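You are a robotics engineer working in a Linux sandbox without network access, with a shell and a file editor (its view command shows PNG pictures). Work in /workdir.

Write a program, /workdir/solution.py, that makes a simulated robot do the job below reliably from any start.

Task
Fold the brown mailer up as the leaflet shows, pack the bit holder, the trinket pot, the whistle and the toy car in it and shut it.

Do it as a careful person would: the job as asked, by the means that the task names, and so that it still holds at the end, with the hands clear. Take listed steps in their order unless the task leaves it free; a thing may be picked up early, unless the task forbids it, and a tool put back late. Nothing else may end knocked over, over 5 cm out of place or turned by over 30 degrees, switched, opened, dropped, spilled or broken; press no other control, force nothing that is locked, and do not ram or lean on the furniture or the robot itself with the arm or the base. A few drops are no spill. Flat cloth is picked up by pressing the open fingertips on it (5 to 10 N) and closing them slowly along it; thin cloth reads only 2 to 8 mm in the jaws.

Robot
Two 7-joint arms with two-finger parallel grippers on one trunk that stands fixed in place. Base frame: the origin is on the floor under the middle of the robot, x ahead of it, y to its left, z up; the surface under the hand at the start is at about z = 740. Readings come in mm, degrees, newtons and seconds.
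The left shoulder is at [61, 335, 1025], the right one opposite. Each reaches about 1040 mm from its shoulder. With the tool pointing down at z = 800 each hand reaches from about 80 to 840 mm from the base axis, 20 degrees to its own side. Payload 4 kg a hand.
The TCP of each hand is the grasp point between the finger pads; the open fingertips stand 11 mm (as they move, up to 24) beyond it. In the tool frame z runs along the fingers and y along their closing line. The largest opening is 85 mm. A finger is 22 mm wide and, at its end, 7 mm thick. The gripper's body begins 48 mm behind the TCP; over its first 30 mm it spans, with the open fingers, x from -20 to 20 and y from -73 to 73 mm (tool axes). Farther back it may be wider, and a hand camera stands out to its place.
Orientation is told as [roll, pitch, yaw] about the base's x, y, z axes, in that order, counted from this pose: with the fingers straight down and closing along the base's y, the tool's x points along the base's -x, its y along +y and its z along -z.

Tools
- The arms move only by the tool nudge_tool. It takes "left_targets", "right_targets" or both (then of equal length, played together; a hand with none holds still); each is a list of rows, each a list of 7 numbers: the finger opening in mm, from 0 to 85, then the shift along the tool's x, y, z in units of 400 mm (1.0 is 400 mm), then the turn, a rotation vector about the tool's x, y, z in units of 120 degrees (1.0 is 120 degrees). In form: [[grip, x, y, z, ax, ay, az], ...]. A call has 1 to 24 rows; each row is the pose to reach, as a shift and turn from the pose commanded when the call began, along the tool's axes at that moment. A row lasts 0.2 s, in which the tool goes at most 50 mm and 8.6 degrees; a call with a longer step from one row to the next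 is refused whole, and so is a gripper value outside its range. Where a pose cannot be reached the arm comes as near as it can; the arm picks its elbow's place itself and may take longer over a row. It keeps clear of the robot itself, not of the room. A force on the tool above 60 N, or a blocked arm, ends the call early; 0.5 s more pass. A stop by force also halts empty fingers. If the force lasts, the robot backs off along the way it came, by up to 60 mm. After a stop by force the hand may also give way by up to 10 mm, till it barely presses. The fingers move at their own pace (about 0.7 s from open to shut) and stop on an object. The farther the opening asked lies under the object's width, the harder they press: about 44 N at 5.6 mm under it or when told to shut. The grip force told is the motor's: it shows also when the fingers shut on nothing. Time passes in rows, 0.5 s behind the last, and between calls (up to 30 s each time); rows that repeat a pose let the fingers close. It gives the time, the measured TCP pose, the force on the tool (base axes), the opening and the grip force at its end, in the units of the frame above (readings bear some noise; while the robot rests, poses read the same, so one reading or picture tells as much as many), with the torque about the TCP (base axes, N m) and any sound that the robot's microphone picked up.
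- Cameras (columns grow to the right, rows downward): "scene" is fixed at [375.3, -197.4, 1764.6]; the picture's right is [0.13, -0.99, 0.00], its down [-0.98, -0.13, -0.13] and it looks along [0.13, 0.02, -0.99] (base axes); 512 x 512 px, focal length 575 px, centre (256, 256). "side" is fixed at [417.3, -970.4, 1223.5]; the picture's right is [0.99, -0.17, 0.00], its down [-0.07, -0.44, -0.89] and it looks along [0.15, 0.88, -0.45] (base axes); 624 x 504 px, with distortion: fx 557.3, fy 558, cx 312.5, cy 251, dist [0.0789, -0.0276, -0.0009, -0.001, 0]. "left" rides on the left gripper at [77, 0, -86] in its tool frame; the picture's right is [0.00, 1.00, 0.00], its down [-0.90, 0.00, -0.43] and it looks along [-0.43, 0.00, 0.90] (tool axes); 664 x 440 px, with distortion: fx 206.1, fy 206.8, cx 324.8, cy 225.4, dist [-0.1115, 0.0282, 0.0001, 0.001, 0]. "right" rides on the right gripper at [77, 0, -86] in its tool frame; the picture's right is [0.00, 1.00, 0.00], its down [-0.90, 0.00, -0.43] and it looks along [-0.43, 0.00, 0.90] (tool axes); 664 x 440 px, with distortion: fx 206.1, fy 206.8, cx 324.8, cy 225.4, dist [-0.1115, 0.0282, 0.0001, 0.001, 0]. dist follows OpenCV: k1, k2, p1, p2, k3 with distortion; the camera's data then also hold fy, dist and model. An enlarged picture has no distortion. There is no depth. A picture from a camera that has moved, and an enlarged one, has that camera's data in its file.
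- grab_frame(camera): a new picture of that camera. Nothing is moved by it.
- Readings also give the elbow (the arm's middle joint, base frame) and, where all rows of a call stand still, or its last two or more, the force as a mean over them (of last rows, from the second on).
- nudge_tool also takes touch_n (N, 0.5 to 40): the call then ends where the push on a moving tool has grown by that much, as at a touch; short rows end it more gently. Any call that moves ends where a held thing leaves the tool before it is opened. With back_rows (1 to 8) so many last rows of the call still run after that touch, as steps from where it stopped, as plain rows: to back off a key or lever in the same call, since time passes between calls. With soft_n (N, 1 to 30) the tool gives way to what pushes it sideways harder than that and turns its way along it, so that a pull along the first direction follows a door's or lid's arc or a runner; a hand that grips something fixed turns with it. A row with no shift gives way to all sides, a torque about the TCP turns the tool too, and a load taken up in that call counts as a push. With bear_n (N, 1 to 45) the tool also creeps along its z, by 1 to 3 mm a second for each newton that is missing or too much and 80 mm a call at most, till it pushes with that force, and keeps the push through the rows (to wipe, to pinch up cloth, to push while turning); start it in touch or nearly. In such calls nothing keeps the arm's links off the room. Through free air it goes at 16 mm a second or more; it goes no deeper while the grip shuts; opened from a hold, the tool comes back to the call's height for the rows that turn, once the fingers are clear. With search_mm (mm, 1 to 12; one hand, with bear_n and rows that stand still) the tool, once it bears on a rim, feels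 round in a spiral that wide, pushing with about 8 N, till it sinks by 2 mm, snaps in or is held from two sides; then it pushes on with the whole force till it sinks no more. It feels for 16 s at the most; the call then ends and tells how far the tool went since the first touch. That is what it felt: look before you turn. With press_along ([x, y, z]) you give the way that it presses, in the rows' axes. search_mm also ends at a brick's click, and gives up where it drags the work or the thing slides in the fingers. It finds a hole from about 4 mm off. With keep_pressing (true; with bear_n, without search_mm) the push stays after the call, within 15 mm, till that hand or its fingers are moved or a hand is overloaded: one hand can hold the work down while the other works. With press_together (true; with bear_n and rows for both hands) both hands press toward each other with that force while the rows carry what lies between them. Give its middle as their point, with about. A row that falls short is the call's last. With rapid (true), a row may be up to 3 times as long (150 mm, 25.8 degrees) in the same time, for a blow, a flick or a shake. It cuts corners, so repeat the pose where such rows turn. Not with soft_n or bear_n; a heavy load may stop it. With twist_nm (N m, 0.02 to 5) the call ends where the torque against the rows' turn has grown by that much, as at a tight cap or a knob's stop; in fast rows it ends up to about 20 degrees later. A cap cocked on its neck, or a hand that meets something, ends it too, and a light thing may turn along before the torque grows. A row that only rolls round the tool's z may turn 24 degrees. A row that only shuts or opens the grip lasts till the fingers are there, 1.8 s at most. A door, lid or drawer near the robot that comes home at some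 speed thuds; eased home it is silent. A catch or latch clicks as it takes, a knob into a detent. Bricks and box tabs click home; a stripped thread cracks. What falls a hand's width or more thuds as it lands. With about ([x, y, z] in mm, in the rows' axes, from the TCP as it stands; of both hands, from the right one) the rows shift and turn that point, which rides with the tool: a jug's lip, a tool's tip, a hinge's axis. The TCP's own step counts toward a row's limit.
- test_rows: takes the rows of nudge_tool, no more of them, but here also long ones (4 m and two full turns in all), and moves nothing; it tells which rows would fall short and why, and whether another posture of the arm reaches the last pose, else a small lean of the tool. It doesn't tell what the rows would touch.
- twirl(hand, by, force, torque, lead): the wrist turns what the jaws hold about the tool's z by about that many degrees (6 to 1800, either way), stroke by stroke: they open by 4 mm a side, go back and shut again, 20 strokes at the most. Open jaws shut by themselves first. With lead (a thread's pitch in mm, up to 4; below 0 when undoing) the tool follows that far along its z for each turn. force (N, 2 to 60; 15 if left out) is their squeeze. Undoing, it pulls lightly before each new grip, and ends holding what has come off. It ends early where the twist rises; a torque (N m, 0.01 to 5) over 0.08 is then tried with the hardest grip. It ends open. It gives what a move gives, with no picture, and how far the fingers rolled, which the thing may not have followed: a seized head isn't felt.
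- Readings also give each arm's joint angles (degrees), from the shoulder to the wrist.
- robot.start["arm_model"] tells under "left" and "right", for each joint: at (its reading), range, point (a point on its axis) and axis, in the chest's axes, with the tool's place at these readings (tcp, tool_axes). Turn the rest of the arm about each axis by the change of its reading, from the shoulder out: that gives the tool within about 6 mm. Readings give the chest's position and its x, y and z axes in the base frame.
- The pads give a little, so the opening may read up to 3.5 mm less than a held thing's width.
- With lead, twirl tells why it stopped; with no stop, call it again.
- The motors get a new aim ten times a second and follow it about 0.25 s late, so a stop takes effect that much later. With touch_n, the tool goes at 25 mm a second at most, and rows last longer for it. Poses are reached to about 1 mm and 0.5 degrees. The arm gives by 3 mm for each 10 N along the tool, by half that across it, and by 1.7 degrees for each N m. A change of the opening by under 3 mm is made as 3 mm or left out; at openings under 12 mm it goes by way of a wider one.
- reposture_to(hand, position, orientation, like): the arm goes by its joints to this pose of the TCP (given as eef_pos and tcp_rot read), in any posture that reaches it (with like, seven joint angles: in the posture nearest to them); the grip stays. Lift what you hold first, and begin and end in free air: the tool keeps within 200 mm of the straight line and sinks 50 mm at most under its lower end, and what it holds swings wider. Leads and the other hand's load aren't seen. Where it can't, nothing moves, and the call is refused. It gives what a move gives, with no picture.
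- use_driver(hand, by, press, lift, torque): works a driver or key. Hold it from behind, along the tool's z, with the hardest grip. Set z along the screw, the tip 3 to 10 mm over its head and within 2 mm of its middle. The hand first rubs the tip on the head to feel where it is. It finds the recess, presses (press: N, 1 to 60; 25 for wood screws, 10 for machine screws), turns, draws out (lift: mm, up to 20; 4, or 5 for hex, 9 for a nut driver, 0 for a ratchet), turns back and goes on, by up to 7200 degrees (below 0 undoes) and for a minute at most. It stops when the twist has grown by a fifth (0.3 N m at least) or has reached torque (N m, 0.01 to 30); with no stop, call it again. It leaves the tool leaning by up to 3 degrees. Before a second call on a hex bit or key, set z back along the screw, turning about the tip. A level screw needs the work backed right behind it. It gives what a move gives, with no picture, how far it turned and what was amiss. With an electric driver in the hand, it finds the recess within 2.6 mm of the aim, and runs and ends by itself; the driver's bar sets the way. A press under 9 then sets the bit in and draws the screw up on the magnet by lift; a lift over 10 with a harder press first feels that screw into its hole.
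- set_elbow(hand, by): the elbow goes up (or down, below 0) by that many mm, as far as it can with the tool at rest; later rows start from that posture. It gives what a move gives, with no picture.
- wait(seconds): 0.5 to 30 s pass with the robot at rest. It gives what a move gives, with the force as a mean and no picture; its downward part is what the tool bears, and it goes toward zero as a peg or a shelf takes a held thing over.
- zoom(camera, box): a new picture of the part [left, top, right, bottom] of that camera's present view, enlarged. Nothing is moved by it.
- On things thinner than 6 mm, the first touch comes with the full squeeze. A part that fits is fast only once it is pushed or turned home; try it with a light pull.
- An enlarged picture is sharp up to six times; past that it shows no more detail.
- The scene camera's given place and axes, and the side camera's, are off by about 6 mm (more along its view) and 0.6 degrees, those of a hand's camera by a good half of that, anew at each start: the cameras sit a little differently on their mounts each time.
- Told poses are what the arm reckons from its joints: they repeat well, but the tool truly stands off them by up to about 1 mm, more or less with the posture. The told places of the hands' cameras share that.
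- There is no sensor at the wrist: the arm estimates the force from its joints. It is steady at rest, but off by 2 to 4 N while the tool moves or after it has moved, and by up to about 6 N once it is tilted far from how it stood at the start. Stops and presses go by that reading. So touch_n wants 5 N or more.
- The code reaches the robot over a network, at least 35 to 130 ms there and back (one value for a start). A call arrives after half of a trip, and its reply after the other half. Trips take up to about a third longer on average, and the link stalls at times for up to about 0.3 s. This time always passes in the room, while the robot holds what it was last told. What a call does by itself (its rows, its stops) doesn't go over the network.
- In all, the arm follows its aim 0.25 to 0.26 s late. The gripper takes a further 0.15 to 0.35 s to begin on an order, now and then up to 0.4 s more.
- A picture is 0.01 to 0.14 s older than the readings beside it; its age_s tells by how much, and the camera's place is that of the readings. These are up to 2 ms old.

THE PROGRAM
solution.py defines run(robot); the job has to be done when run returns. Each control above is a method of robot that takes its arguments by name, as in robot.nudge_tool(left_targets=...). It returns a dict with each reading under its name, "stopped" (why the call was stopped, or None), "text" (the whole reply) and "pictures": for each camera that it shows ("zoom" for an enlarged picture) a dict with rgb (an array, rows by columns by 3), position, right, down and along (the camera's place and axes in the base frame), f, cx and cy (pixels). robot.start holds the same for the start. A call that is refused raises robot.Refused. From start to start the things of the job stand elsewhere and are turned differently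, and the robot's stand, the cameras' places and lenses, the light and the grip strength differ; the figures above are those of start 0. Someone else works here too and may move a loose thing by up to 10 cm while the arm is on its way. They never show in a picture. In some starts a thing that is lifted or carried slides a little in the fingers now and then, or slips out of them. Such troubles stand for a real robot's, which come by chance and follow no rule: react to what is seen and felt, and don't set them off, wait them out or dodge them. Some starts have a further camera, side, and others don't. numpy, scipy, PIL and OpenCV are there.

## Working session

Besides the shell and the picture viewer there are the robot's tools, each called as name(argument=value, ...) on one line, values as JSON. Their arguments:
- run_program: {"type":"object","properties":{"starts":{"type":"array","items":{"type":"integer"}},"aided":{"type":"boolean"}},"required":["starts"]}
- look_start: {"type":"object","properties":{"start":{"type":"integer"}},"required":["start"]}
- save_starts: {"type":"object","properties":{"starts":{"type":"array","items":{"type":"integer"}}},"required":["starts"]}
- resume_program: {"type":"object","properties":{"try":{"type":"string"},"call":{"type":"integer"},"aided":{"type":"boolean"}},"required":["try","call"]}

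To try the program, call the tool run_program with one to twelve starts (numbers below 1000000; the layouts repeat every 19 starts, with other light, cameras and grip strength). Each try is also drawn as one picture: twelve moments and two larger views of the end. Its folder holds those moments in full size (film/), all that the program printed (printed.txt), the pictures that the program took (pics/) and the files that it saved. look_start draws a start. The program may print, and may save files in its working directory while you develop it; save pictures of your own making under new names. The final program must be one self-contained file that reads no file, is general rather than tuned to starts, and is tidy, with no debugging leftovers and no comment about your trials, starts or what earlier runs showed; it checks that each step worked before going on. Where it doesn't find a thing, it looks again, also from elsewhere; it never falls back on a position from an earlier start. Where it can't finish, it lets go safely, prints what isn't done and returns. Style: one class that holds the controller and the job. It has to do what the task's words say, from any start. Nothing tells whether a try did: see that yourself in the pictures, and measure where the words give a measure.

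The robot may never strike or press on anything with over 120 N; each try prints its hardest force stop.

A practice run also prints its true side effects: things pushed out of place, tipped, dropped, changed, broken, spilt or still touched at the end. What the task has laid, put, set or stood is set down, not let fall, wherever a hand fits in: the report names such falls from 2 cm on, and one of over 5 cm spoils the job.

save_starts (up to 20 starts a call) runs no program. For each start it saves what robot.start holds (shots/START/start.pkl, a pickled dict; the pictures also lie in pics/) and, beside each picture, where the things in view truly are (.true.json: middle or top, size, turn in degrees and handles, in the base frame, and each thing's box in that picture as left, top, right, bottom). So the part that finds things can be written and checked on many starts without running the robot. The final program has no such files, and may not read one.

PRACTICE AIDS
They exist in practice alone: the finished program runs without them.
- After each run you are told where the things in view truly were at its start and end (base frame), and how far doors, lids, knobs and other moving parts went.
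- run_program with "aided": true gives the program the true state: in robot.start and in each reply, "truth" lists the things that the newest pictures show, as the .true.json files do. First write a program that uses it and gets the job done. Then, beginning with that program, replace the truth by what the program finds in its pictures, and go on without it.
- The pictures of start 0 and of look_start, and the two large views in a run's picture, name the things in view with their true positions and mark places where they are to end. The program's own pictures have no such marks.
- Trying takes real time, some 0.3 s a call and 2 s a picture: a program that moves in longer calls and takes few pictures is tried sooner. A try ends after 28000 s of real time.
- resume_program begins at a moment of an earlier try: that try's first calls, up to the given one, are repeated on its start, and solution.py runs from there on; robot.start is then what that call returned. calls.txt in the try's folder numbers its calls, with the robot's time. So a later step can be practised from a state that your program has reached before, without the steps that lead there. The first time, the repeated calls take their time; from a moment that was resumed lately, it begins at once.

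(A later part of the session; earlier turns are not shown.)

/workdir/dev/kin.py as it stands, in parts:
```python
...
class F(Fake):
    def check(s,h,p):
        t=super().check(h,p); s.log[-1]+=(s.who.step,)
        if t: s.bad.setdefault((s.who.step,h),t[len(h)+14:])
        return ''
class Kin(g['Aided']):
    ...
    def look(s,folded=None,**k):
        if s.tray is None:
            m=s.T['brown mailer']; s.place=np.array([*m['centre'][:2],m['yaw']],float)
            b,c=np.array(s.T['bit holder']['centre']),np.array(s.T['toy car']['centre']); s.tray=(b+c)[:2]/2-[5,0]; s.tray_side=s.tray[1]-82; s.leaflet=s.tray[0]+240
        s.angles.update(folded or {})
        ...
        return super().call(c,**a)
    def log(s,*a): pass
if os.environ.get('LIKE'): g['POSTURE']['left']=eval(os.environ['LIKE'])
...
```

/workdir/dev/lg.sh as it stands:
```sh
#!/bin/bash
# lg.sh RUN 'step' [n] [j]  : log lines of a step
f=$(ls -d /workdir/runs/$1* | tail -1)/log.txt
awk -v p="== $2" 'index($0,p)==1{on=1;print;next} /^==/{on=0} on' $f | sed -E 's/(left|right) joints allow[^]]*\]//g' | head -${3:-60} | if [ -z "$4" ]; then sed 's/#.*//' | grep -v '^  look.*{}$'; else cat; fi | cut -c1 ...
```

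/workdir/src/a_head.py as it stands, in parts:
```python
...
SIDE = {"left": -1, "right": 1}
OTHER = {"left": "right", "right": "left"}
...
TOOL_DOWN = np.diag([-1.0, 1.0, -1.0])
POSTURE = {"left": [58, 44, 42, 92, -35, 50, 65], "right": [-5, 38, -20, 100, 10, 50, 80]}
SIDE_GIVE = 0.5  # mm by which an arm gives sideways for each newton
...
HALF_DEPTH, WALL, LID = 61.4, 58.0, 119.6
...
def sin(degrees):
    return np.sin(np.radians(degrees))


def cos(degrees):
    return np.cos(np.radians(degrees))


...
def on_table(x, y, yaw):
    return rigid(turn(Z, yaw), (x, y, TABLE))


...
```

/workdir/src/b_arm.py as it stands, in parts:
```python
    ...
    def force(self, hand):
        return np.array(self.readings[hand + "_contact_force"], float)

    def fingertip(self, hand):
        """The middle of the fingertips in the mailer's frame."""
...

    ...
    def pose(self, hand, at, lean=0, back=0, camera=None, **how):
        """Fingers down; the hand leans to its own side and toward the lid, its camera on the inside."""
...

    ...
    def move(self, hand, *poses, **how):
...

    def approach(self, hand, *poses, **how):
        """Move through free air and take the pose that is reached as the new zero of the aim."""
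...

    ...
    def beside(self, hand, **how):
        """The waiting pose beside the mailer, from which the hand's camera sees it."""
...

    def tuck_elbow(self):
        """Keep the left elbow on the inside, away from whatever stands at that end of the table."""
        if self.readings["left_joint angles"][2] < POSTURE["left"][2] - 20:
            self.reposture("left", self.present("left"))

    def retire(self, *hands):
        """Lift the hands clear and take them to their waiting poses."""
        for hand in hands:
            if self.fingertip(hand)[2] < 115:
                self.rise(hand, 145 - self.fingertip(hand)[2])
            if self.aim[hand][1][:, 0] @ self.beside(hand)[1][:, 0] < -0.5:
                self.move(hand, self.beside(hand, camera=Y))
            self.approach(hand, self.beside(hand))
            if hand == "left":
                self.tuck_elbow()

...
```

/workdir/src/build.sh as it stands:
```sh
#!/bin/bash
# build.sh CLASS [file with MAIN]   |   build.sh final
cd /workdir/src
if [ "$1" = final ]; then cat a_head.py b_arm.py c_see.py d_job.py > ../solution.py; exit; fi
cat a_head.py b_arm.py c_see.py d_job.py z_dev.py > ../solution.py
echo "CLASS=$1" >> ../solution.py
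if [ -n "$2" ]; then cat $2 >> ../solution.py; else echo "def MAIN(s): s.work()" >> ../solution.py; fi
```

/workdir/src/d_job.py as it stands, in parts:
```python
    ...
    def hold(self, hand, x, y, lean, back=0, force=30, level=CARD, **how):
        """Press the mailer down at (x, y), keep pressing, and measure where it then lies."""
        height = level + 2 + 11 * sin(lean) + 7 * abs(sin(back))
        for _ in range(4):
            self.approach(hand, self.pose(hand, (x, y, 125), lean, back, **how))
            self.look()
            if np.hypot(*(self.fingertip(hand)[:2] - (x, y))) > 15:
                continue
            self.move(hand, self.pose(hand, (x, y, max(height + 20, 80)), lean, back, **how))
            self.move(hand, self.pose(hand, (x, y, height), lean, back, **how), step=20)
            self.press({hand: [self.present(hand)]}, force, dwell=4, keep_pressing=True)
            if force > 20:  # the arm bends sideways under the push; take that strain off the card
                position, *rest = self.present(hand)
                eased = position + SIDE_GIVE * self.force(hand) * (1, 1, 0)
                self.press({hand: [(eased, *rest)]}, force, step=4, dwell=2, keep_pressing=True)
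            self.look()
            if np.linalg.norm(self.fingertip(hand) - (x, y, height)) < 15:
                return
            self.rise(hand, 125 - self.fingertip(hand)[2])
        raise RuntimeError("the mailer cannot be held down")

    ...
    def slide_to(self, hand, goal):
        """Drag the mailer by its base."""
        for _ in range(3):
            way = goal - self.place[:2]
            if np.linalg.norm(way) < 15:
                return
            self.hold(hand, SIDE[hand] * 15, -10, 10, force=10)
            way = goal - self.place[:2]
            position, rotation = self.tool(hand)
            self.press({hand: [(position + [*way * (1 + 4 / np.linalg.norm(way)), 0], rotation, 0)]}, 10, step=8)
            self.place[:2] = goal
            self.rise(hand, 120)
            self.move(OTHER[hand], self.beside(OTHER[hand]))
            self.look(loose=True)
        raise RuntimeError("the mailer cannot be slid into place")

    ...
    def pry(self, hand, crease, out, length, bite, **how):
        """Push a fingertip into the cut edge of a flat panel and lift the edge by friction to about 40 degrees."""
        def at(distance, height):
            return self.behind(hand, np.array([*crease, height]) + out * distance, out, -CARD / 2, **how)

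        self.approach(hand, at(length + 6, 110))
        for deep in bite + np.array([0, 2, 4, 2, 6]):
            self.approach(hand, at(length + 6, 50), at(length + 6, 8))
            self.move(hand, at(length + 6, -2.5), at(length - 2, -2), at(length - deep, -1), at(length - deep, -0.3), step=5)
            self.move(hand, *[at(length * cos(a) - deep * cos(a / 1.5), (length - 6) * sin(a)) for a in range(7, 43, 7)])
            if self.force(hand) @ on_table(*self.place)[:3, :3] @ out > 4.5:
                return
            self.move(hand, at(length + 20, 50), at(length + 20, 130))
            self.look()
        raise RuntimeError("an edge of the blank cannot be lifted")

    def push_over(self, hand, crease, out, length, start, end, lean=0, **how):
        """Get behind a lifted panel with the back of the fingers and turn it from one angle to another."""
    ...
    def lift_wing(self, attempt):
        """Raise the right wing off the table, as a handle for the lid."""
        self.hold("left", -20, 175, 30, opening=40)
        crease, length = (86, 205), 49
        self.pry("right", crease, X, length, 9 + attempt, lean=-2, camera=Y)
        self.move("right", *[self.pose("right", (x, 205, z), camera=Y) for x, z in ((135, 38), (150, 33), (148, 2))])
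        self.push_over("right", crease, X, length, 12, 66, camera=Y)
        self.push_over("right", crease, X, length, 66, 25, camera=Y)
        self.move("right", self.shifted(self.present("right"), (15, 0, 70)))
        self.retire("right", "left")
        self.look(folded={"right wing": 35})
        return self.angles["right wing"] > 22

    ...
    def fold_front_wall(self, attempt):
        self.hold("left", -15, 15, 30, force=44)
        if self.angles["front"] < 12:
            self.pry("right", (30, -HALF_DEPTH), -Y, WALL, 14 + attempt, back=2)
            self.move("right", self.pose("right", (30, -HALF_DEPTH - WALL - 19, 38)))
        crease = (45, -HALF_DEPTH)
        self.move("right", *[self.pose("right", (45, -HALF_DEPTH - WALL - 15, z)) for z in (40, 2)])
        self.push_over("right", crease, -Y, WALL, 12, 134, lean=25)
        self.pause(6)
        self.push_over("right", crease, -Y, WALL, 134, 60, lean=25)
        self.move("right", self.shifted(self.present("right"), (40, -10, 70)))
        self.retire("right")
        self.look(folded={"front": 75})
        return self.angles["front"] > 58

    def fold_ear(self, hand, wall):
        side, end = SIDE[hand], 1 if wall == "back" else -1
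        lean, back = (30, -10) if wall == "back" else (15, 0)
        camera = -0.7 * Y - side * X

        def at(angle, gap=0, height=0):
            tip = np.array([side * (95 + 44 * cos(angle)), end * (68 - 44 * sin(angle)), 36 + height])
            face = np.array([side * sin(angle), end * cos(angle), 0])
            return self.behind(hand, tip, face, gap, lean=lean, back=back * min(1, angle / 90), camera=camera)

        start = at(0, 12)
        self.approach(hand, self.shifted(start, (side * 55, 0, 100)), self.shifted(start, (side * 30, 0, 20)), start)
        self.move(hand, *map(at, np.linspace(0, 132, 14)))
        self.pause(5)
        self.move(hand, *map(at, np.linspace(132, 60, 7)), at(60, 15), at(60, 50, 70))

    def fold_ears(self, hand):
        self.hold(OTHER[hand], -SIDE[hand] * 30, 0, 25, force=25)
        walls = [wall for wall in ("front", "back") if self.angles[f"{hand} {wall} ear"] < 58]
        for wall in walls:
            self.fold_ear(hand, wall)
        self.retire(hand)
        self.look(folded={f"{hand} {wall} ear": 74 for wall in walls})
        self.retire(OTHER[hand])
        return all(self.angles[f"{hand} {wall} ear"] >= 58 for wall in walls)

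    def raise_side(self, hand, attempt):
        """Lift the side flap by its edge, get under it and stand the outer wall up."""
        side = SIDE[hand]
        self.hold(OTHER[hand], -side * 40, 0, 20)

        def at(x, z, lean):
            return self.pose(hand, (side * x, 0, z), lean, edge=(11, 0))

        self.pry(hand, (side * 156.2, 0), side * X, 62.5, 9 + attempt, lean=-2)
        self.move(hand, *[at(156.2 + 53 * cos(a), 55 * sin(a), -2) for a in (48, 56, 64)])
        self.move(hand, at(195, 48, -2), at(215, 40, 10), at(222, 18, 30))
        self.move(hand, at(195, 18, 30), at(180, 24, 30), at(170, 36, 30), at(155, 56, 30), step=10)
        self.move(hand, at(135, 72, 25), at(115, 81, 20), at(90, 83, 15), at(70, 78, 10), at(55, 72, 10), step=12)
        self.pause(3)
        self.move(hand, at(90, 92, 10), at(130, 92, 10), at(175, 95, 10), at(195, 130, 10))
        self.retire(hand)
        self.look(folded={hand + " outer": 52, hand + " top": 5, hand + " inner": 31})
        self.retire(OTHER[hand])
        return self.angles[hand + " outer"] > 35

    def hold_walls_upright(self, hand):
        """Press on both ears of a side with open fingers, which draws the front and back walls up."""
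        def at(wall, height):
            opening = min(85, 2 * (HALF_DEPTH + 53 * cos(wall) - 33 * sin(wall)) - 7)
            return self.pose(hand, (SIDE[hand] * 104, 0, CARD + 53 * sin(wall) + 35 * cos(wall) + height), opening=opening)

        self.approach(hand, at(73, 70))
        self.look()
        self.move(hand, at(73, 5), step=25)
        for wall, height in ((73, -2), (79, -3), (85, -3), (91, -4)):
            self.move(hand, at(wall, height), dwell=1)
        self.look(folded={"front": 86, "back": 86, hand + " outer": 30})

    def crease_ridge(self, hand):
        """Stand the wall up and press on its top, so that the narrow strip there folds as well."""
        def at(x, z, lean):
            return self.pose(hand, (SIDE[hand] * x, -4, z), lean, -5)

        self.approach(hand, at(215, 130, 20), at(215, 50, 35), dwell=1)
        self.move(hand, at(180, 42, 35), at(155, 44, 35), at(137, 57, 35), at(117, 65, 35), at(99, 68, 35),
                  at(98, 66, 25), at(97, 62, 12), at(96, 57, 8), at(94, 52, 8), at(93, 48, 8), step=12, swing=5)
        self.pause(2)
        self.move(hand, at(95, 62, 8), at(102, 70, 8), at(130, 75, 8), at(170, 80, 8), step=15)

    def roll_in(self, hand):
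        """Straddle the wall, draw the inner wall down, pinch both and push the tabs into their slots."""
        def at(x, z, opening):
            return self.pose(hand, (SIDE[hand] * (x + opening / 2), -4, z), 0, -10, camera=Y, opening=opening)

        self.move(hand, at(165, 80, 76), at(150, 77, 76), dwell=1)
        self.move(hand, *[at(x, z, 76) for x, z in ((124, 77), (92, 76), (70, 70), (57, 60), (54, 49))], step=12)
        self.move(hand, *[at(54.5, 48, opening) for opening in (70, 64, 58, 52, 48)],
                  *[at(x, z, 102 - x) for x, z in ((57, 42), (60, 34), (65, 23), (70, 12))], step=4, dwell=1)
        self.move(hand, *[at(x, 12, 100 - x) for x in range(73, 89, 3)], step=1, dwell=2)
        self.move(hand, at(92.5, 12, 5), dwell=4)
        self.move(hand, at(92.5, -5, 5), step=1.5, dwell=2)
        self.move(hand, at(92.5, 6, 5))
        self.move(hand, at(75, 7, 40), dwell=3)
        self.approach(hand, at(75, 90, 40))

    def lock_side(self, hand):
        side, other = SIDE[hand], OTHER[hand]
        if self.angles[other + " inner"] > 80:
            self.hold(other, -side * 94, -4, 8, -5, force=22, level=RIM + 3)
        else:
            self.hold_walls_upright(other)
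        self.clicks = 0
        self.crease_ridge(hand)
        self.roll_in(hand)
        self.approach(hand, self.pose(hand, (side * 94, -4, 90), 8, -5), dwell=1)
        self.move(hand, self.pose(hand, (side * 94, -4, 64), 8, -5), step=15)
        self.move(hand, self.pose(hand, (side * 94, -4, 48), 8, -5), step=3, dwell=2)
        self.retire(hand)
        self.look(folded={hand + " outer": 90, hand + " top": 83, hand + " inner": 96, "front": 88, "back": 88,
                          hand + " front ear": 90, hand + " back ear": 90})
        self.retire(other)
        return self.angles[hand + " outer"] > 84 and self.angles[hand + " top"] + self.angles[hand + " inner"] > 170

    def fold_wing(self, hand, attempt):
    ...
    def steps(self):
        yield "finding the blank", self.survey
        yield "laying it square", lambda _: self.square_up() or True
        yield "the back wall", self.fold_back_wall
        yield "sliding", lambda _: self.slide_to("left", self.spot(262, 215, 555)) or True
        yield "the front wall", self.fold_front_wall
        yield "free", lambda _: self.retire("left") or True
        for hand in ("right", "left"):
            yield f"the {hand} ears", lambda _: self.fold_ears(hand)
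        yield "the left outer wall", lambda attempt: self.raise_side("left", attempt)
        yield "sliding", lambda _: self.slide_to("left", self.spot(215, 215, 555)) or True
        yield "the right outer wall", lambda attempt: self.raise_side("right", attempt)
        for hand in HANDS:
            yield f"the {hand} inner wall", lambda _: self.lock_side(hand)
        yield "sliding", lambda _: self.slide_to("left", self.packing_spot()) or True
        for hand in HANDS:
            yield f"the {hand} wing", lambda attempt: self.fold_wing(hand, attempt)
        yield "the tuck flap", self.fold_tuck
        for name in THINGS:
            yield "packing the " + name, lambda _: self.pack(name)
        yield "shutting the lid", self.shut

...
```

```bash
cd /workdir; dev/lg.sh 069_start8 'the front wall' 60; dev/lg.sh 069_start13 'the front wall' 30; dev/lg.sh 068_start11 'the front wall' 30
```

```text
== the front wall call 98
[99] 134 hold L(-14.8,14.2,124.8|-1,-3,1|0)  
[102] 134 hold L(-14.2,15.2,81.2|-0,-2,0|0)  
[103] 137 hold L(-14.4,15.8,11.4|-1,-3,1|0)  
[104] 138 hold L(-13.6,15.9,7.0|-14,-10,41|0) box=(419,-178,-92,0) 
[105] 140 hold L(-13.8,15.8,7.1|-3,-4,43|0) box=(420,-178,-92,0) 
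[108] 142 pry R(29.2,-134.5,110.9|-2,1,1|0)  
[109] 144 pry R(29.7,-131.3,7.5|-2,1,0|0)  
[110] 146 pry R(31.2,-122.2,0.2|-2,-17,9|0) box=(421,-178,-91,0) 
[111] 148 pry R(32.2,-108.2,34.2|-1,-15,5|0) front=37 box=(423,-178,-91,0) 
[112] 149 fold_front_wall R(30.0,-137.3,38.0|-1,0,0|0) front=13 
[113] 150 fold_front_wall R(45.1,-134.0,2.2|-1,-1,-0|0)  
[114] 153 push_over R(44.7,-37.7,34.3|-2,-1,-0|0) front=14 box=(424,-178,-90,0) 
[115] 160 fold_front_wall L(-15.4,17.7,7.4|-4,-3,46|0) R(44.7,-37.3,34.4|-2,-1,-0|0)  
[116] 162 push_over R(45.4,-98.1,37.3|-2,1,0|0)  
[117] 163 fold_front_wall R(85.6,-108.5,108.0|-2,-0,0|0)  
[118] 165 retire R(85.6,-108.4,144.6|-2,-0,0|0)  
[119] 166 retire R(200.3,-16.4,164.9|-3,0,1|0)  
  look 19 [424.0, -178.0, -90.0] {'front': 14}
FAILED the front wall
[122] 168 hold L(-18.8,11.7,94.2|-1,-2,-1|0) back=71 box=(421,-174,-90,0) 
[125] 169 hold L(-14.8,14.6,79.6|-0,-1,2|0)  
[126] 170 hold L(-15.5,14.7,10.1|-0,0,0|0)  
[127] 172 hold L(-14.7,15.3,7.0|-13,-9,41|0) box=(422,-175,-90,0) 
[128] 173 hold L(-14.8,15.1,7.1|-2,-5,44|0)  
[131] 176 fold_front_wall R(44.7,-133.4,1.8|-1,-0,-0|0)  
[132] 179 push_over R(44.5,-39.3,34.8|-2,-2,4|0) front=133 box=(423,-175,-90,0) 
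[133] 186 fold_front_wall L(-16.3,14.9,7.2|-2,-3,44|0) R(44.5,-39.2,34.7|-2,-2,3|0) front=134 
[134] 188 push_over R(45.1,-97.3,38.3|1,-0,-0|0) front=78 
[135] 190 fold_front_wall R(84.4,-107.6,107.7|-2,0,1|0)  
[136] 190 retire R(85.5,-108.2,145.7|-1,-0,0|0)  
[137] 192 retire R(200.2,-15.2,165.1|-2,0,1|0)  
  look 22 [423.0, -175.0, -90.0] {'front': 78}
== the front wall call 101
[102] 141 hold L(-15.9,14.7,124.6|2,1,-0|0)  
[105] 142 hold L(-14.5,15.5,80.5|-0,2,1|0)  
[106] 144 hold L(-14.7,15.0,10.3|2,-0,-1|0)  
[107] 145 hold L(-14.4,15.3,7.5|-10,-10,43|0) box=(466,-101,-91,0) 
[108] 147 hold L(-14.4,15.2,7.6|-1,-3,43|0)  
[111] 149 pry R(29.7,-131.9,110.2|2,-0,1|0)  
[112] 150 pry R(29.8,-132.4,8.2|0,-1,1|0)  
[113] 152 pry R(30.9,-122.9,0.0|0,-19,6|0) box=(467,-101,-91,0) 
[114] 154 pry R(32.5,-109.1,33.9|3,-17,5|0) front=37 box=(469,-101,-90,0) 
[115] 155 fold_front_wall R(30.5,-138.3,37.8|1,1,0|0) front=13 
[116] 156 fold_front_wall R(45.6,-134.2,3.0|-1,-0,1|0)  
[117] 160 push_over R(44.4,-39.7,35.6|2,-5,3|0) front=130 
[118] 166 fold_front_wall L(-14.7,16.7,7.5|-1,-1,43|0) R(44.5,-39.7,35.6|2,-5,3|0)  
[119] 169 push_over R(45.1,-98.9,38.2|1,1,-0|0) front=76 
[120] 170 fold_front_wall R(84.3,-107.3,107.5|1,-2,1|0)  
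[121] 171 retire R(85.0,-108.1,144.8|2,-1,-1|0)  
[122] 173 retire R(199.3,-14.3,165.2|-1,-3,1|0)  
  look 19 [469.0, -101.0, -90.0] {'front': 76}
== the front wall call 78
[79] 112 hold L(-14.6,15.2,125.1|1,-1,-1|0)   
[82] 114 hold L(-15.3,14.3,79.7|-1,-1,0|0)   
[83] 115 hold L(-15.5,14.9,10.1|-1,-1,0|0)   
[84] 117 hold L(-14.3,15.3,7.6|-15,-11,43|0)   
[87] 120 pry R(30.4,-131.2,7.3|2,-1,0|0)   
[88] 123 pry R(32.2,-116.2,-0.1|3,-15,10|0) front=0 box=(511,-178,-88,0)  
[89] 125 fold_front_wall R(30.4,-91.7,35.7|-0,-1,1|0) box=(513,-178,-88,0)  
[90] 126 fold_front_wall R(29.9,-138.7,36.3|0,-1,0|0)   
  look 17 [513.0, -178.0, -88.0] {'front': 0}
[93] 127 fold_front_wall R(44.9,-134.9,2.2|0,-0,-0|0)   
[94] 131 push_over R(45.1,-38.4,34.5|2,1,2|0)   
[95] 138 fold_front_wall L(-14.7,13.8,8.0|-11,-7,43|0) R(45.4,-38.3,34.7|2,1,3|0)  
[96] 140 push_over R(45.5,-98.8,38.1|2,2,3|0)   
[97] 141 fold_front_wall R(85.4,-108.6,107.9|-2,1,3|0)   
[98] 143 retire R(200.5,-15.9,164.8|-0,1,2|0)   
  look 18 [513.0, -178.0, -88.0] {'front': 0}
FAILED the front wall
[101] 145 hold L(-14.6,14.6,91.4|-1,-1,-1|0) box=(510,-177,-88,0)  
[104] 146 hold L(-15.3,15.1,80.6|-0,-1,1|0)   
[105] 147 hold L(-14.4,15.6,10.7|-1,-0,1|0)   
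[106] 149 hold L(-13.7,16.3,7.9|-14,-12,43|0) box=(511,-178,-88,0)  
[109] 152 pry R(29.7,-133.2,8.2|-0,-1,1|0) box=(512,-178,-88,0)  
[110] 154 pry R(32.1,-112.9,0.2|4,-15,8|0) box=(521,-180,-87,0)  
[111] 156 fold_front_wall R(32.5,-96.5,36.7|5,-13,7|0) front=38 box=(524,-180,-86,0)  
[112] 157 fold_front_wall R(29.9,-137.9,36.2|1,-1,1|0) front=14  
```

```bash
cd /workdir; dev/lg.sh 069_start13 'the left inner wall' 40; dev/lg.sh 069_start14 'the left inner wall' 40; dev/lg.sh 069_start14 'the right inner wall' 40
```

```text
== the left inner wall call 238
[239] 350 hold_walls_upright R(104.4,-0.5,133.8|1,-1,1|84) RBE=74 
[242] 353 hold_walls_upright R(103.2,-0.1,69.9|0,-0,1|84)  
[243] 354 hold_walls_upright R(103.9,-0.1,63.0|-1,-2,1|84)  
[244] 355 hold_walls_upright R(103.8,-0.0,60.3|1,-1,3|72) back=73 front=73 box=(475,-58,-91,0) 
[245] 356 hold_walls_upright R(103.3,0.5,57.6|1,-2,4|58) back=80 front=78 RBE=75 RO=42 
[246] 357 hold_walls_upright R(103.3,1.2,55.2|1,-1,7|48) back=84 front=81 RO=32 
  look 36 [475.0, -58.0, -91.0] {'front': 81, 'back': 84, 'RO': 32}
[249] 359 crease_ridge L(-215.6,-3.8,50.0|2,2,-0|0) LO=45 RFE=75 RI=31 
[250] 364 crease_ridge L(-90.7,-4.0,62.4|-5,-7,24|0) LBE=102 LFE=97 LO=91 LT=64 LI=34 RBE=76 RO=34 box=(474,-60,-91,0) 
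[251] 367 crease_ridge L(-90.4,-3.9,62.0|-3,-6,22|0) R(104.7,0.9,55.2|2,-0,6|48) LBE=103 LFE=98 LO=92 LT=71 LI=33 box=(475,-60,-91,0) 
[252] 369 crease_ridge L(-169.6,-4.6,80.8|0,-0,-0|0) LFE=80 LO=52 LT=36 LI=31 
[253] 372 roll_in L(-187.4,-3.9,76.9|-0,-2,2|76) LO=51 
[254] 375 roll_in L(-90.9,-4.5,50.4|-0,0,1|76) LBE=90 LFE=93 LO=90 LT=62 LI=49 
[255] 379 roll_in L(-85.1,-4.2,12.4|2,-0,2|33) LBE=89 LFE=89 LO=89 LT=66 LI=92 
[256] 383 roll_in L(-93.0,-3.6,12.4|3,-0,-0|12) LBE=90 LFE=90 LO=90 LI=111 RFE=74 box=(475,-59,-91,0) 
[257] 385 roll_in L(-94.3,-4.2,12.5|2,-1,-0|9) LI=114 RO=32 box=(474,-59,-91,0) 
[258] 388 roll_in L(-94.5,-2.4,5.4|-2,-4,20|10) LT=67 LI=113 box=(475,-59,-91,0) 
[259] 389 roll_in L(-94.2,-3.9,6.0|1,-0,-0|9) box=(474,-59,-91,0) 
[260] 391 roll_in L(-94.0,-4.3,8.0|1,-0,1|41) LBE=89 LFE=89 LO=89 LT=60 LI=103 
[261] 392 roll_in L(-95.3,-3.8,91.5|0,-1,1|40) LBE=88 LFE=87 LO=78 LT=42 LI=76 RBE=75 box=(479,-40,-93,13) 
[262] 396 lock_side L(-98.7,10.5,96.4|-1,18,3|45) LBE=90 LFE=90 LO=90 LT=41 LI=124 RBE=73 RW=-2 RO=34 box=(467,-37,-120,15) 
[263] 398 lock_side L(-99.0,2.2,70.1|-2,25,5|52) back=82 LT=47 RBE=89 RW=1 box=(457,-47,-120,7) 
[264] 400 lock_side L(-88.6,-9.1,50.0|10,12,-0|52) front=82 lid=-56 LT=52 LI=123 RBE=76 box=(434,-61,-125,1) 
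[265] 402 retire L(-82.5,-12.1,142.2|15,10,-8|52) back=80 front=81 lid=-81 LT=18 LI=128 RBE=75 box=(450,-31,-129,31) 
[266] 403 retire L(-170.2,-15.8,157.6|1,1,-1|11) back=79 front=80 lid=-45 LT=28 LI=118 box=(394,155,164,46) stopped in row 3 (right hand): the held thing left the tool; the commanded pose is now the measured one 
[267] 404 retire L(-199.6,-15.0,164.6|0,1,-1|11) LT=27 LI=119 box=(393,173,169,42) 
[268] 405 reposture L(-199.4,-15.0,164.4|1,1,-1|10) back=80 LT=25 LI=122 box=(394,173,169,42) 
  look 37 [394.0, 173.0, 169.0] {'LO': 90, 'LT': 25, 'LI': 122, 'front': 80, 'back': 80, 'LFE': 90, 'LBE': 90}
[271] 406 retire R(-141.7,315.3,145.4|2,0,1|48) LT=24 LI=123 box=(395,174,168,43) 
[272] 410 retire R(185.9,-2.1,163.4|1,-1,1|0) LT=23 LI=124 RFE=75 RO=42 right hand out of reach, approached as far as the arm can: row 13 (row 13: the arm would meet the other arm; short by 20.0 mm and 4.0 degree 
== the left inner wall call 262
[263] 374 hold_walls_upright R(104.9,0.6,132.9|1,0,-1|84) RBE=75 
[266] 375 hold_walls_upright R(103.5,-0.6,68.6|-1,0,2|84)  
[267] 376 hold_walls_upright R(103.3,-0.2,62.0|2,-1,2|84)  
[268] 378 hold_walls_upright R(103.3,0.4,60.2|2,-1,3|71) back=73 front=75 RO=50 
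[269] 379 hold_walls_upright R(102.6,-0.3,57.3|1,1,5|58) back=79 front=81 RFE=76 RO=41 RI=31 
[270] 381 hold_walls_upright R(102.7,0.0,54.5|2,0,7|48) back=84 front=85 RBE=76 RO=30 
  look 41 [519.0, -140.0, -91.0] {'front': 85, 'back': 84, 'RO': 30}
[273] 382 crease_ridge L(-215.3,-4.5,49.9|1,0,-0|0) LO=44 RBE=75 
[274] 387 crease_ridge L(-91.4,-3.6,61.4|-6,-4,22|0) LBE=92 LFE=92 LO=91 LT=79 LI=31 RBE=77 RFE=78 RO=35 box=(520,-143,-91,0) 
[275] 390 crease_ridge L(-91.3,-3.5,61.1|-5,-4,22|0) R(103.7,0.1,54.6|2,1,6|48) LT=81 
[276] 392 crease_ridge L(-169.5,-4.3,80.5|0,2,1|0) LFE=83 LO=52 LT=44 
[277] 395 roll_in L(-187.8,-3.7,76.7|-2,2,1|76) LO=51 RBE=78 
[278] 398 roll_in L(-91.4,-4.0,49.8|-1,1,3|76) LBE=90 LFE=90 LO=90 LT=70 LI=43 RFE=79 RO=36 
[279] 402 roll_in L(-86.1,-4.3,12.5|0,2,5|32) LFE=89 LO=89 LT=89 LI=70 
[280] 405 roll_in L(-92.6,-4.1,12.1|4,2,2|13) LFE=90 LO=90 LT=70 LI=106 RO=35 box=(520,-141,-91,0) 
[281] 407 roll_in L(-94.4,-3.8,12.1|2,2,3|9) LI=110 RBE=77 RFE=78 RO=34 
[282] 410 roll_in L(-94.3,-3.7,11.0|-5,-7,30|9) LT=78 LI=103 
[283] 411 roll_in L(-94.3,-3.7,10.9|-1,-1,12|9) LT=79 LI=102 
[284] 414 roll_in L(-94.8,-3.9,7.4|0,2,1|40) LT=78 LI=101 
[285] 415 roll_in L(-94.5,-3.9,90.8|-1,1,2|40)  
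[286] 418 lock_side L(-93.9,-3.8,89.2|0,1,0|0)  
[287] 419 lock_side L(-94.8,-4.4,64.3|1,1,2|0)  
[288] 421 lock_side L(-93.9,-3.5,61.3|-5,-5,21|0) LT=81 LI=98 RO=32 heard: click, click 
[289] 422 retire L(-94.2,-3.7,132.4|-1,2,1|0) RBE=76 RO=29 
[290] 424 retire L(-199.9,-15.2,164.8|2,0,1|0) back=86 front=86 RO=28 
[291] 425 reposture L(-200.0,-15.6,164.9|2,0,3|0)  
  look 42 [520.0, -141.0, -91.0] {'LO': -99, 'LT': -99, 'LI': -99, 'front': 86, 'back': 86, 'LFE': -99, 'LBE': -99}
[294] 426 retire R(103.1,-1.6,143.1|-0,-0,-0|48)  
[295] 428 retire R(199.8,-14.7,164.8|2,0,1|0)  
== the right inner wall call 295
[296] 429 hold L(-93.8,-3.4,125.6|0,1,1|0)  
[299] 430 hold L(-94.7,-3.9,86.1|-1,1,0|0)  
[300] 431 hold L(-94.3,-3.6,65.8|1,0,2|0)  
[301] 432 hold L(-92.8,-3.6,61.3|-4,-6,22|0)  
[302] 433 hold L(-92.8,-3.6,61.3|-0,-1,21|0)  
[305] 435 crease_ridge R(214.8,-4.6,50.5|1,-1,-0|0)  
[306] 439 crease_ridge R(92.1,-2.5,61.0|4,-6,27|0) RBE=90 RFE=90 RO=90 RT=83 RI=32 
[307] 442 crease_ridge L(-92.9,-3.5,61.3|0,0,20|0) R(92.1,-2.4,60.9|4,-6,27|0) RT=84 
[308] 444 crease_ridge R(169.8,-3.0,79.6|0,-1,-2|0) RO=52 RT=46 
[309] 447 roll_in R(187.3,-3.3,76.5|1,-1,0|76) RFE=85 
[310] 450 roll_in R(91.4,-3.0,48.6|1,-1,2|76) RFE=90 RO=90 RT=69 RI=43 
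[311] 454 roll_in R(85.4,-3.5,11.4|-1,-0,2|32) RBE=89 RFE=89 RO=89 RT=98 RI=58 
[312] 459 roll_in R(94.1,-3.4,11.0|0,0,-1|12) RBE=90 RFE=90 RO=90 RT=70 RI=107 stopped in row 13 (right hand): the held thing left the tool; the commanded pose is now the measured one 
[313] 460 roll_in R(93.9,-3.5,11.8|-0,1,-2|13)  
[314] 461 roll_in R(96.1,-3.8,11.7|3,1,0|9) LT=82 RI=110 
[315] 464 roll_in R(95.7,-3.8,10.0|7,-9,30|9) RT=80 RI=100 heard: click, click 
[316] 465 roll_in R(95.7,-3.7,10.0|5,-3,8|9) RT=81 
[317] 468 roll_in R(94.8,-4.1,7.3|1,-2,0|40) RT=80 RI=99 
[318] 468 roll_in R(94.8,-4.2,90.1|0,1,-1|40)  
[319] 472 lock_side R(94.3,-4.1,89.6|1,1,0|0)  
[320] 472 lock_side R(93.8,-3.8,64.0|0,-1,1|0)  
[321] 475 lock_side R(93.0,-3.0,61.2|2,-9,27|0) RT=83 RI=96 
[322] 476 retire R(93.6,-4.3,132.2|-1,-1,-1|0) front=89 
[323] 477 retire R(200.3,-14.7,165.4|0,-0,-0|0) back=89 
  look 45 [520.0, -141.0, -91.0] {'RO': -99, 'RT': -99, 'RI': -99, 'front': 89, 'back': 89, 'RFE': -99, 'RBE': -99}
[326] 478 retire L(-96.4,-6.3,130.6|-2,2,1|0) box=(519,-139,-91,0) 
[327] 480 retire L(-198.9,-14.4,163.9|0,1,2|0)  
[328] 481 reposture L(-198.2,-14.7,163.7|1,-0,2|0)  
```

```bash
cd /workdir; python3 - <<'E'
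import re
def sub(f,a,b,n=1):
    s=open(f).read(); assert s.count(a)>=1,(f,a); open(f,'w').write(s.replace(a,b) if n==0 else s.replace(a,b,n))
A,B,D='src/a_head.py','src/b_arm.py','src/d_job.py'
sub(A,'[58, 44, 42, 92, -35, 50, 65]','[80, 40, 60, 100, -55, 55, 90]')
sub(B,'''        for hand in hands:
            if self.fingertip(hand)[2] < 115:''','''        for hand in hands:
            if np.linalg.norm(self.aim[hand][0] - self.beside(hand)[0]) < 15:
                continue
            if self.fingertip(hand)[2] < 115:''')
sub(B,'POSTURE["left"][2] - 20','POSTURE["left"][2] - 18')
sub(D,'camera = -0.7 * Y - side * X','camera = -0.45 * Y - side * X')
sub(D,'''        height = level + 2 + 11 * sin(lean) + 7 * abs(sin(back))
''','''        height = level + 2 + 11 * sin(lean) + 7 * abs(sin(back))
        self.retire(OTHER[hand])
''')
sub(D,'''            self.move(OTHER[hand], self.beside(OTHER[hand]))
''','''            self.retire(OTHER[hand])
''')
sub(D,'''            if self.force(hand) @ on_table(*self.place)[:3, :3] @ out > 4.5:
                return
''','''            if self.force(hand) @ on_table(*self.place)[:3, :3] @ out > 4.5:
                self.move(hand, *[at((length - 9.5) * cos(a), (length - 6.5) * sin(a)) for a in (48, 56, 64)])
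                self.move(hand, at(0.62 * length, 0.78 * length), at(length + 8, 0.7 * length))
                return
''')
sub(D,'by friction to about 40 degrees."""','by friction; it rests at about 30 degrees."""')
sub(D,'''for x, z in ((135, 38), (150, 33), (148, 2))])
        self.push_over("right", crease, X, length, 12, 66, camera=Y)
        self.push_over("right", crease, X, length, 66, 25, camera=Y)
''','''for x, z in ((150, 33), (148, 6))])
        self.push_over("right", crease, X, length, 22, 66, camera=Y)
        self.push_over("right", crease, X, length, 66, 25, camera=Y)
''')
sub(D,'''        self.hold("left", -15, 15, 30, force=44)
        if self.angles["front"] < 12:
            self.pry("right", (30, -HALF_DEPTH), -Y, WALL, 14 + attempt, back=2)
            self.move("right", self.pose("right", (30, -HALF_DEPTH - WALL - 19, 38)))
        crease = (45, -HALF_DEPTH)
        self.move("right", *[self.pose("right", (45, -HALF_DEPTH - WALL - 15, z)) for z in (40, 2)])
        self.push_over("right", crease, -Y, WALL, 12, 134, lean=25)
''','''        self.hold("left", -15, 15, 30, force=38)
        crease = (45, -HALF_DEPTH)
        if self.angles["front"] < 20:
            self.pry("right", (30, -HALF_DEPTH), -Y, WALL, 14 + attempt, back=2)
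        else:
            self.move("right", self.pose("right", (45, -HALF_DEPTH - WALL - 15, 110)))
        self.move("right", *[self.pose("right", (45, -HALF_DEPTH - WALL - 15, z)) for z in (40, 8)])
        self.push_over("right", crease, -Y, WALL, 22, 134, lean=25)
''')
sub(D,'''        self.move(hand, *[at(156.2 + 53 * cos(a), 55 * sin(a), -2) for a in (48, 56, 64)])
        self.move(hand, at(195, 48, -2), at(215, 40, 10), at(222, 18, 30))
''','''        self.move(hand, at(226, 38, 10), at(222, 18, 30))
''')
s=open(D).read(); i=s.index('    def hold_walls_upright'); j=s.index('    def crease_ridge')
s=s[:i]+'''    def hold_walls_upright(self, hand):
        """Press on both ears of a side with open fingers, which draws the front and back walls up."""
        def at(opening, z):
            return self.pose(hand, (SIDE[hand] * 104, 0, z), opening=opening)

        self.retire(OTHER[hand])
        self.approach(hand, at(85, 135))
        self.look()
        self.move(hand, at(85, 69), step=25)
        for opening, z in ((85, 61), (71, 58), (58, 55.5)):
            self.move(hand, at(opening, z), dwell=1)
        for _ in range(3):
            z += 1.2 * (54 - self.fingertip(hand)[2])
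            self.move(hand, at(55, z), dwell=1)
        self.look(folded={"front": 87, "back": 87, hand + " outer": 30})

'''+s[j:]
open(D,'w').write(s)
sub(D,'''        self.move(hand, at(75, 7, 40), dwell=3)
        self.approach(hand, at(75, 90, 40))
''','''        self.move(hand, at(75, 7, 40), dwell=3)
        self.move(hand, at(62, 15, 66), at(54, 30, 85), dwell=2)
        self.approach(hand, *[at(x, z, 85) for x, z in ((50, 55), (58, 80), (75, 110))], step=20)
''')
sub(D,'''        self.approach(hand, self.pose(hand, (side * 94, -4, 90), 8, -5), dwell=1)
        self.move(hand, self.pose(hand, (side * 94, -4, 64), 8, -5), step=15)
        self.move(hand, self.pose(hand, (side * 94, -4, 48), 8, -5), step=3, dwell=2)
        self.retire(hand)
        self.look(folded={hand + " outer": 90, hand + " top": 83, hand + " inner": 96, "front": 88, "back": 88,
                          hand + " front ear": 90, hand + " back ear": 90})
        self.retire(other)
        return self.angles[hand + " outer"] > 84 and self.angles[hand + " top"] + self.angles[hand + " inner"] > 170
''','''        self.approach(hand, self.pose(hand, (side * 94, -4, 125), 8, -5))
        self.look(folded={hand + " outer": 90, hand + " top": 82, hand + " inner": 97,
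                          hand + " front ear": 90, hand + " back ear": 90})
        if self.locked(hand):
            self.move(hand, self.pose(hand, (side * 94, -4, 64), 8, -5), step=15)
            self.move(hand, self.pose(hand, (side * 94, -4, 48), 8, -5), step=3, dwell=2)
        self.retire(hand, other)
        self.look()
        return self.locked(hand) and self.clicks > 0

    def locked(self, hand):
        return self.angles[hand + " outer"] > 84 and self.angles[hand + " top"] + self.angles[hand + " inner"] > 170
''')
sub(D,'if self.angles[other + " inner"] > 80:','if self.locked(other):')
sub(D,'''        yield "free", lambda _: self.retire("left") or True
''','')
E
sed -i 's/^    def check(s,h,p):/    def check(s,h,p):/' dev/kin.py; sed -i 's/    def log(s,\*a): pass/    def log(s,*a): pass\n    def roll_in(s,h): super().roll_in(h); s.clicks=2/' dev/kin.py
src/build.sh Aided; (python3 dev/kin.py 0 1 2 3 4 5 6 7 8 9 > /tmp/a &  python3 dev/kin.py 10 11 12 13 14 15 16 17 18 >/tmp/b; wait); cat /tmp/a /tmp/b
```

```text
0 t 632 tray [505.5  70. ] elbow>120: {} bad {}
1 t 591 tray [509.  132.5] elbow>120: {} bad {}
2 t 591 tray [510.  137.5] elbow>120: {} bad {}
3 t 594 tray [505.5 170. ] elbow>120: {} bad {}
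4 t 591 tray [503.5 137.5] elbow>120: {} bad {}
5 t 581 tray [456.5 177. ] elbow>120: {} bad {}
6 t 580 tray [447.5 218. ] elbow>120: {} bad {}
7 t 600 tray [505.5 164. ] elbow>120: {} bad {}
8 t 601 tray [406.  165.5] elbow>120: {} bad {}
9 t 581 tray [502.5 178. ] elbow>120: {} bad {}
10 t 595 tray [555.5 270. ] elbow>120: {} bad {}
11 t 589 tray [556.5 169.5] elbow>120: {} bad {}
12 t 603 tray [459.5 165.5] elbow>120: {} bad {}
13 t 590 tray [451.5 238.5] elbow>120: {} bad {}
14 t 614 tray [513. 181.] elbow>120: {} bad {}
15 t 591 tray [506. 113.] elbow>120: {} bad {}
16 t 600 tray [554.5 164. ] elbow>120: {} bad {}
17 t 590 tray [502.5  71.5] elbow>120: {} bad {}
18 t 581 tray [551.5 175. ] elbow>120: {} bad {}
```

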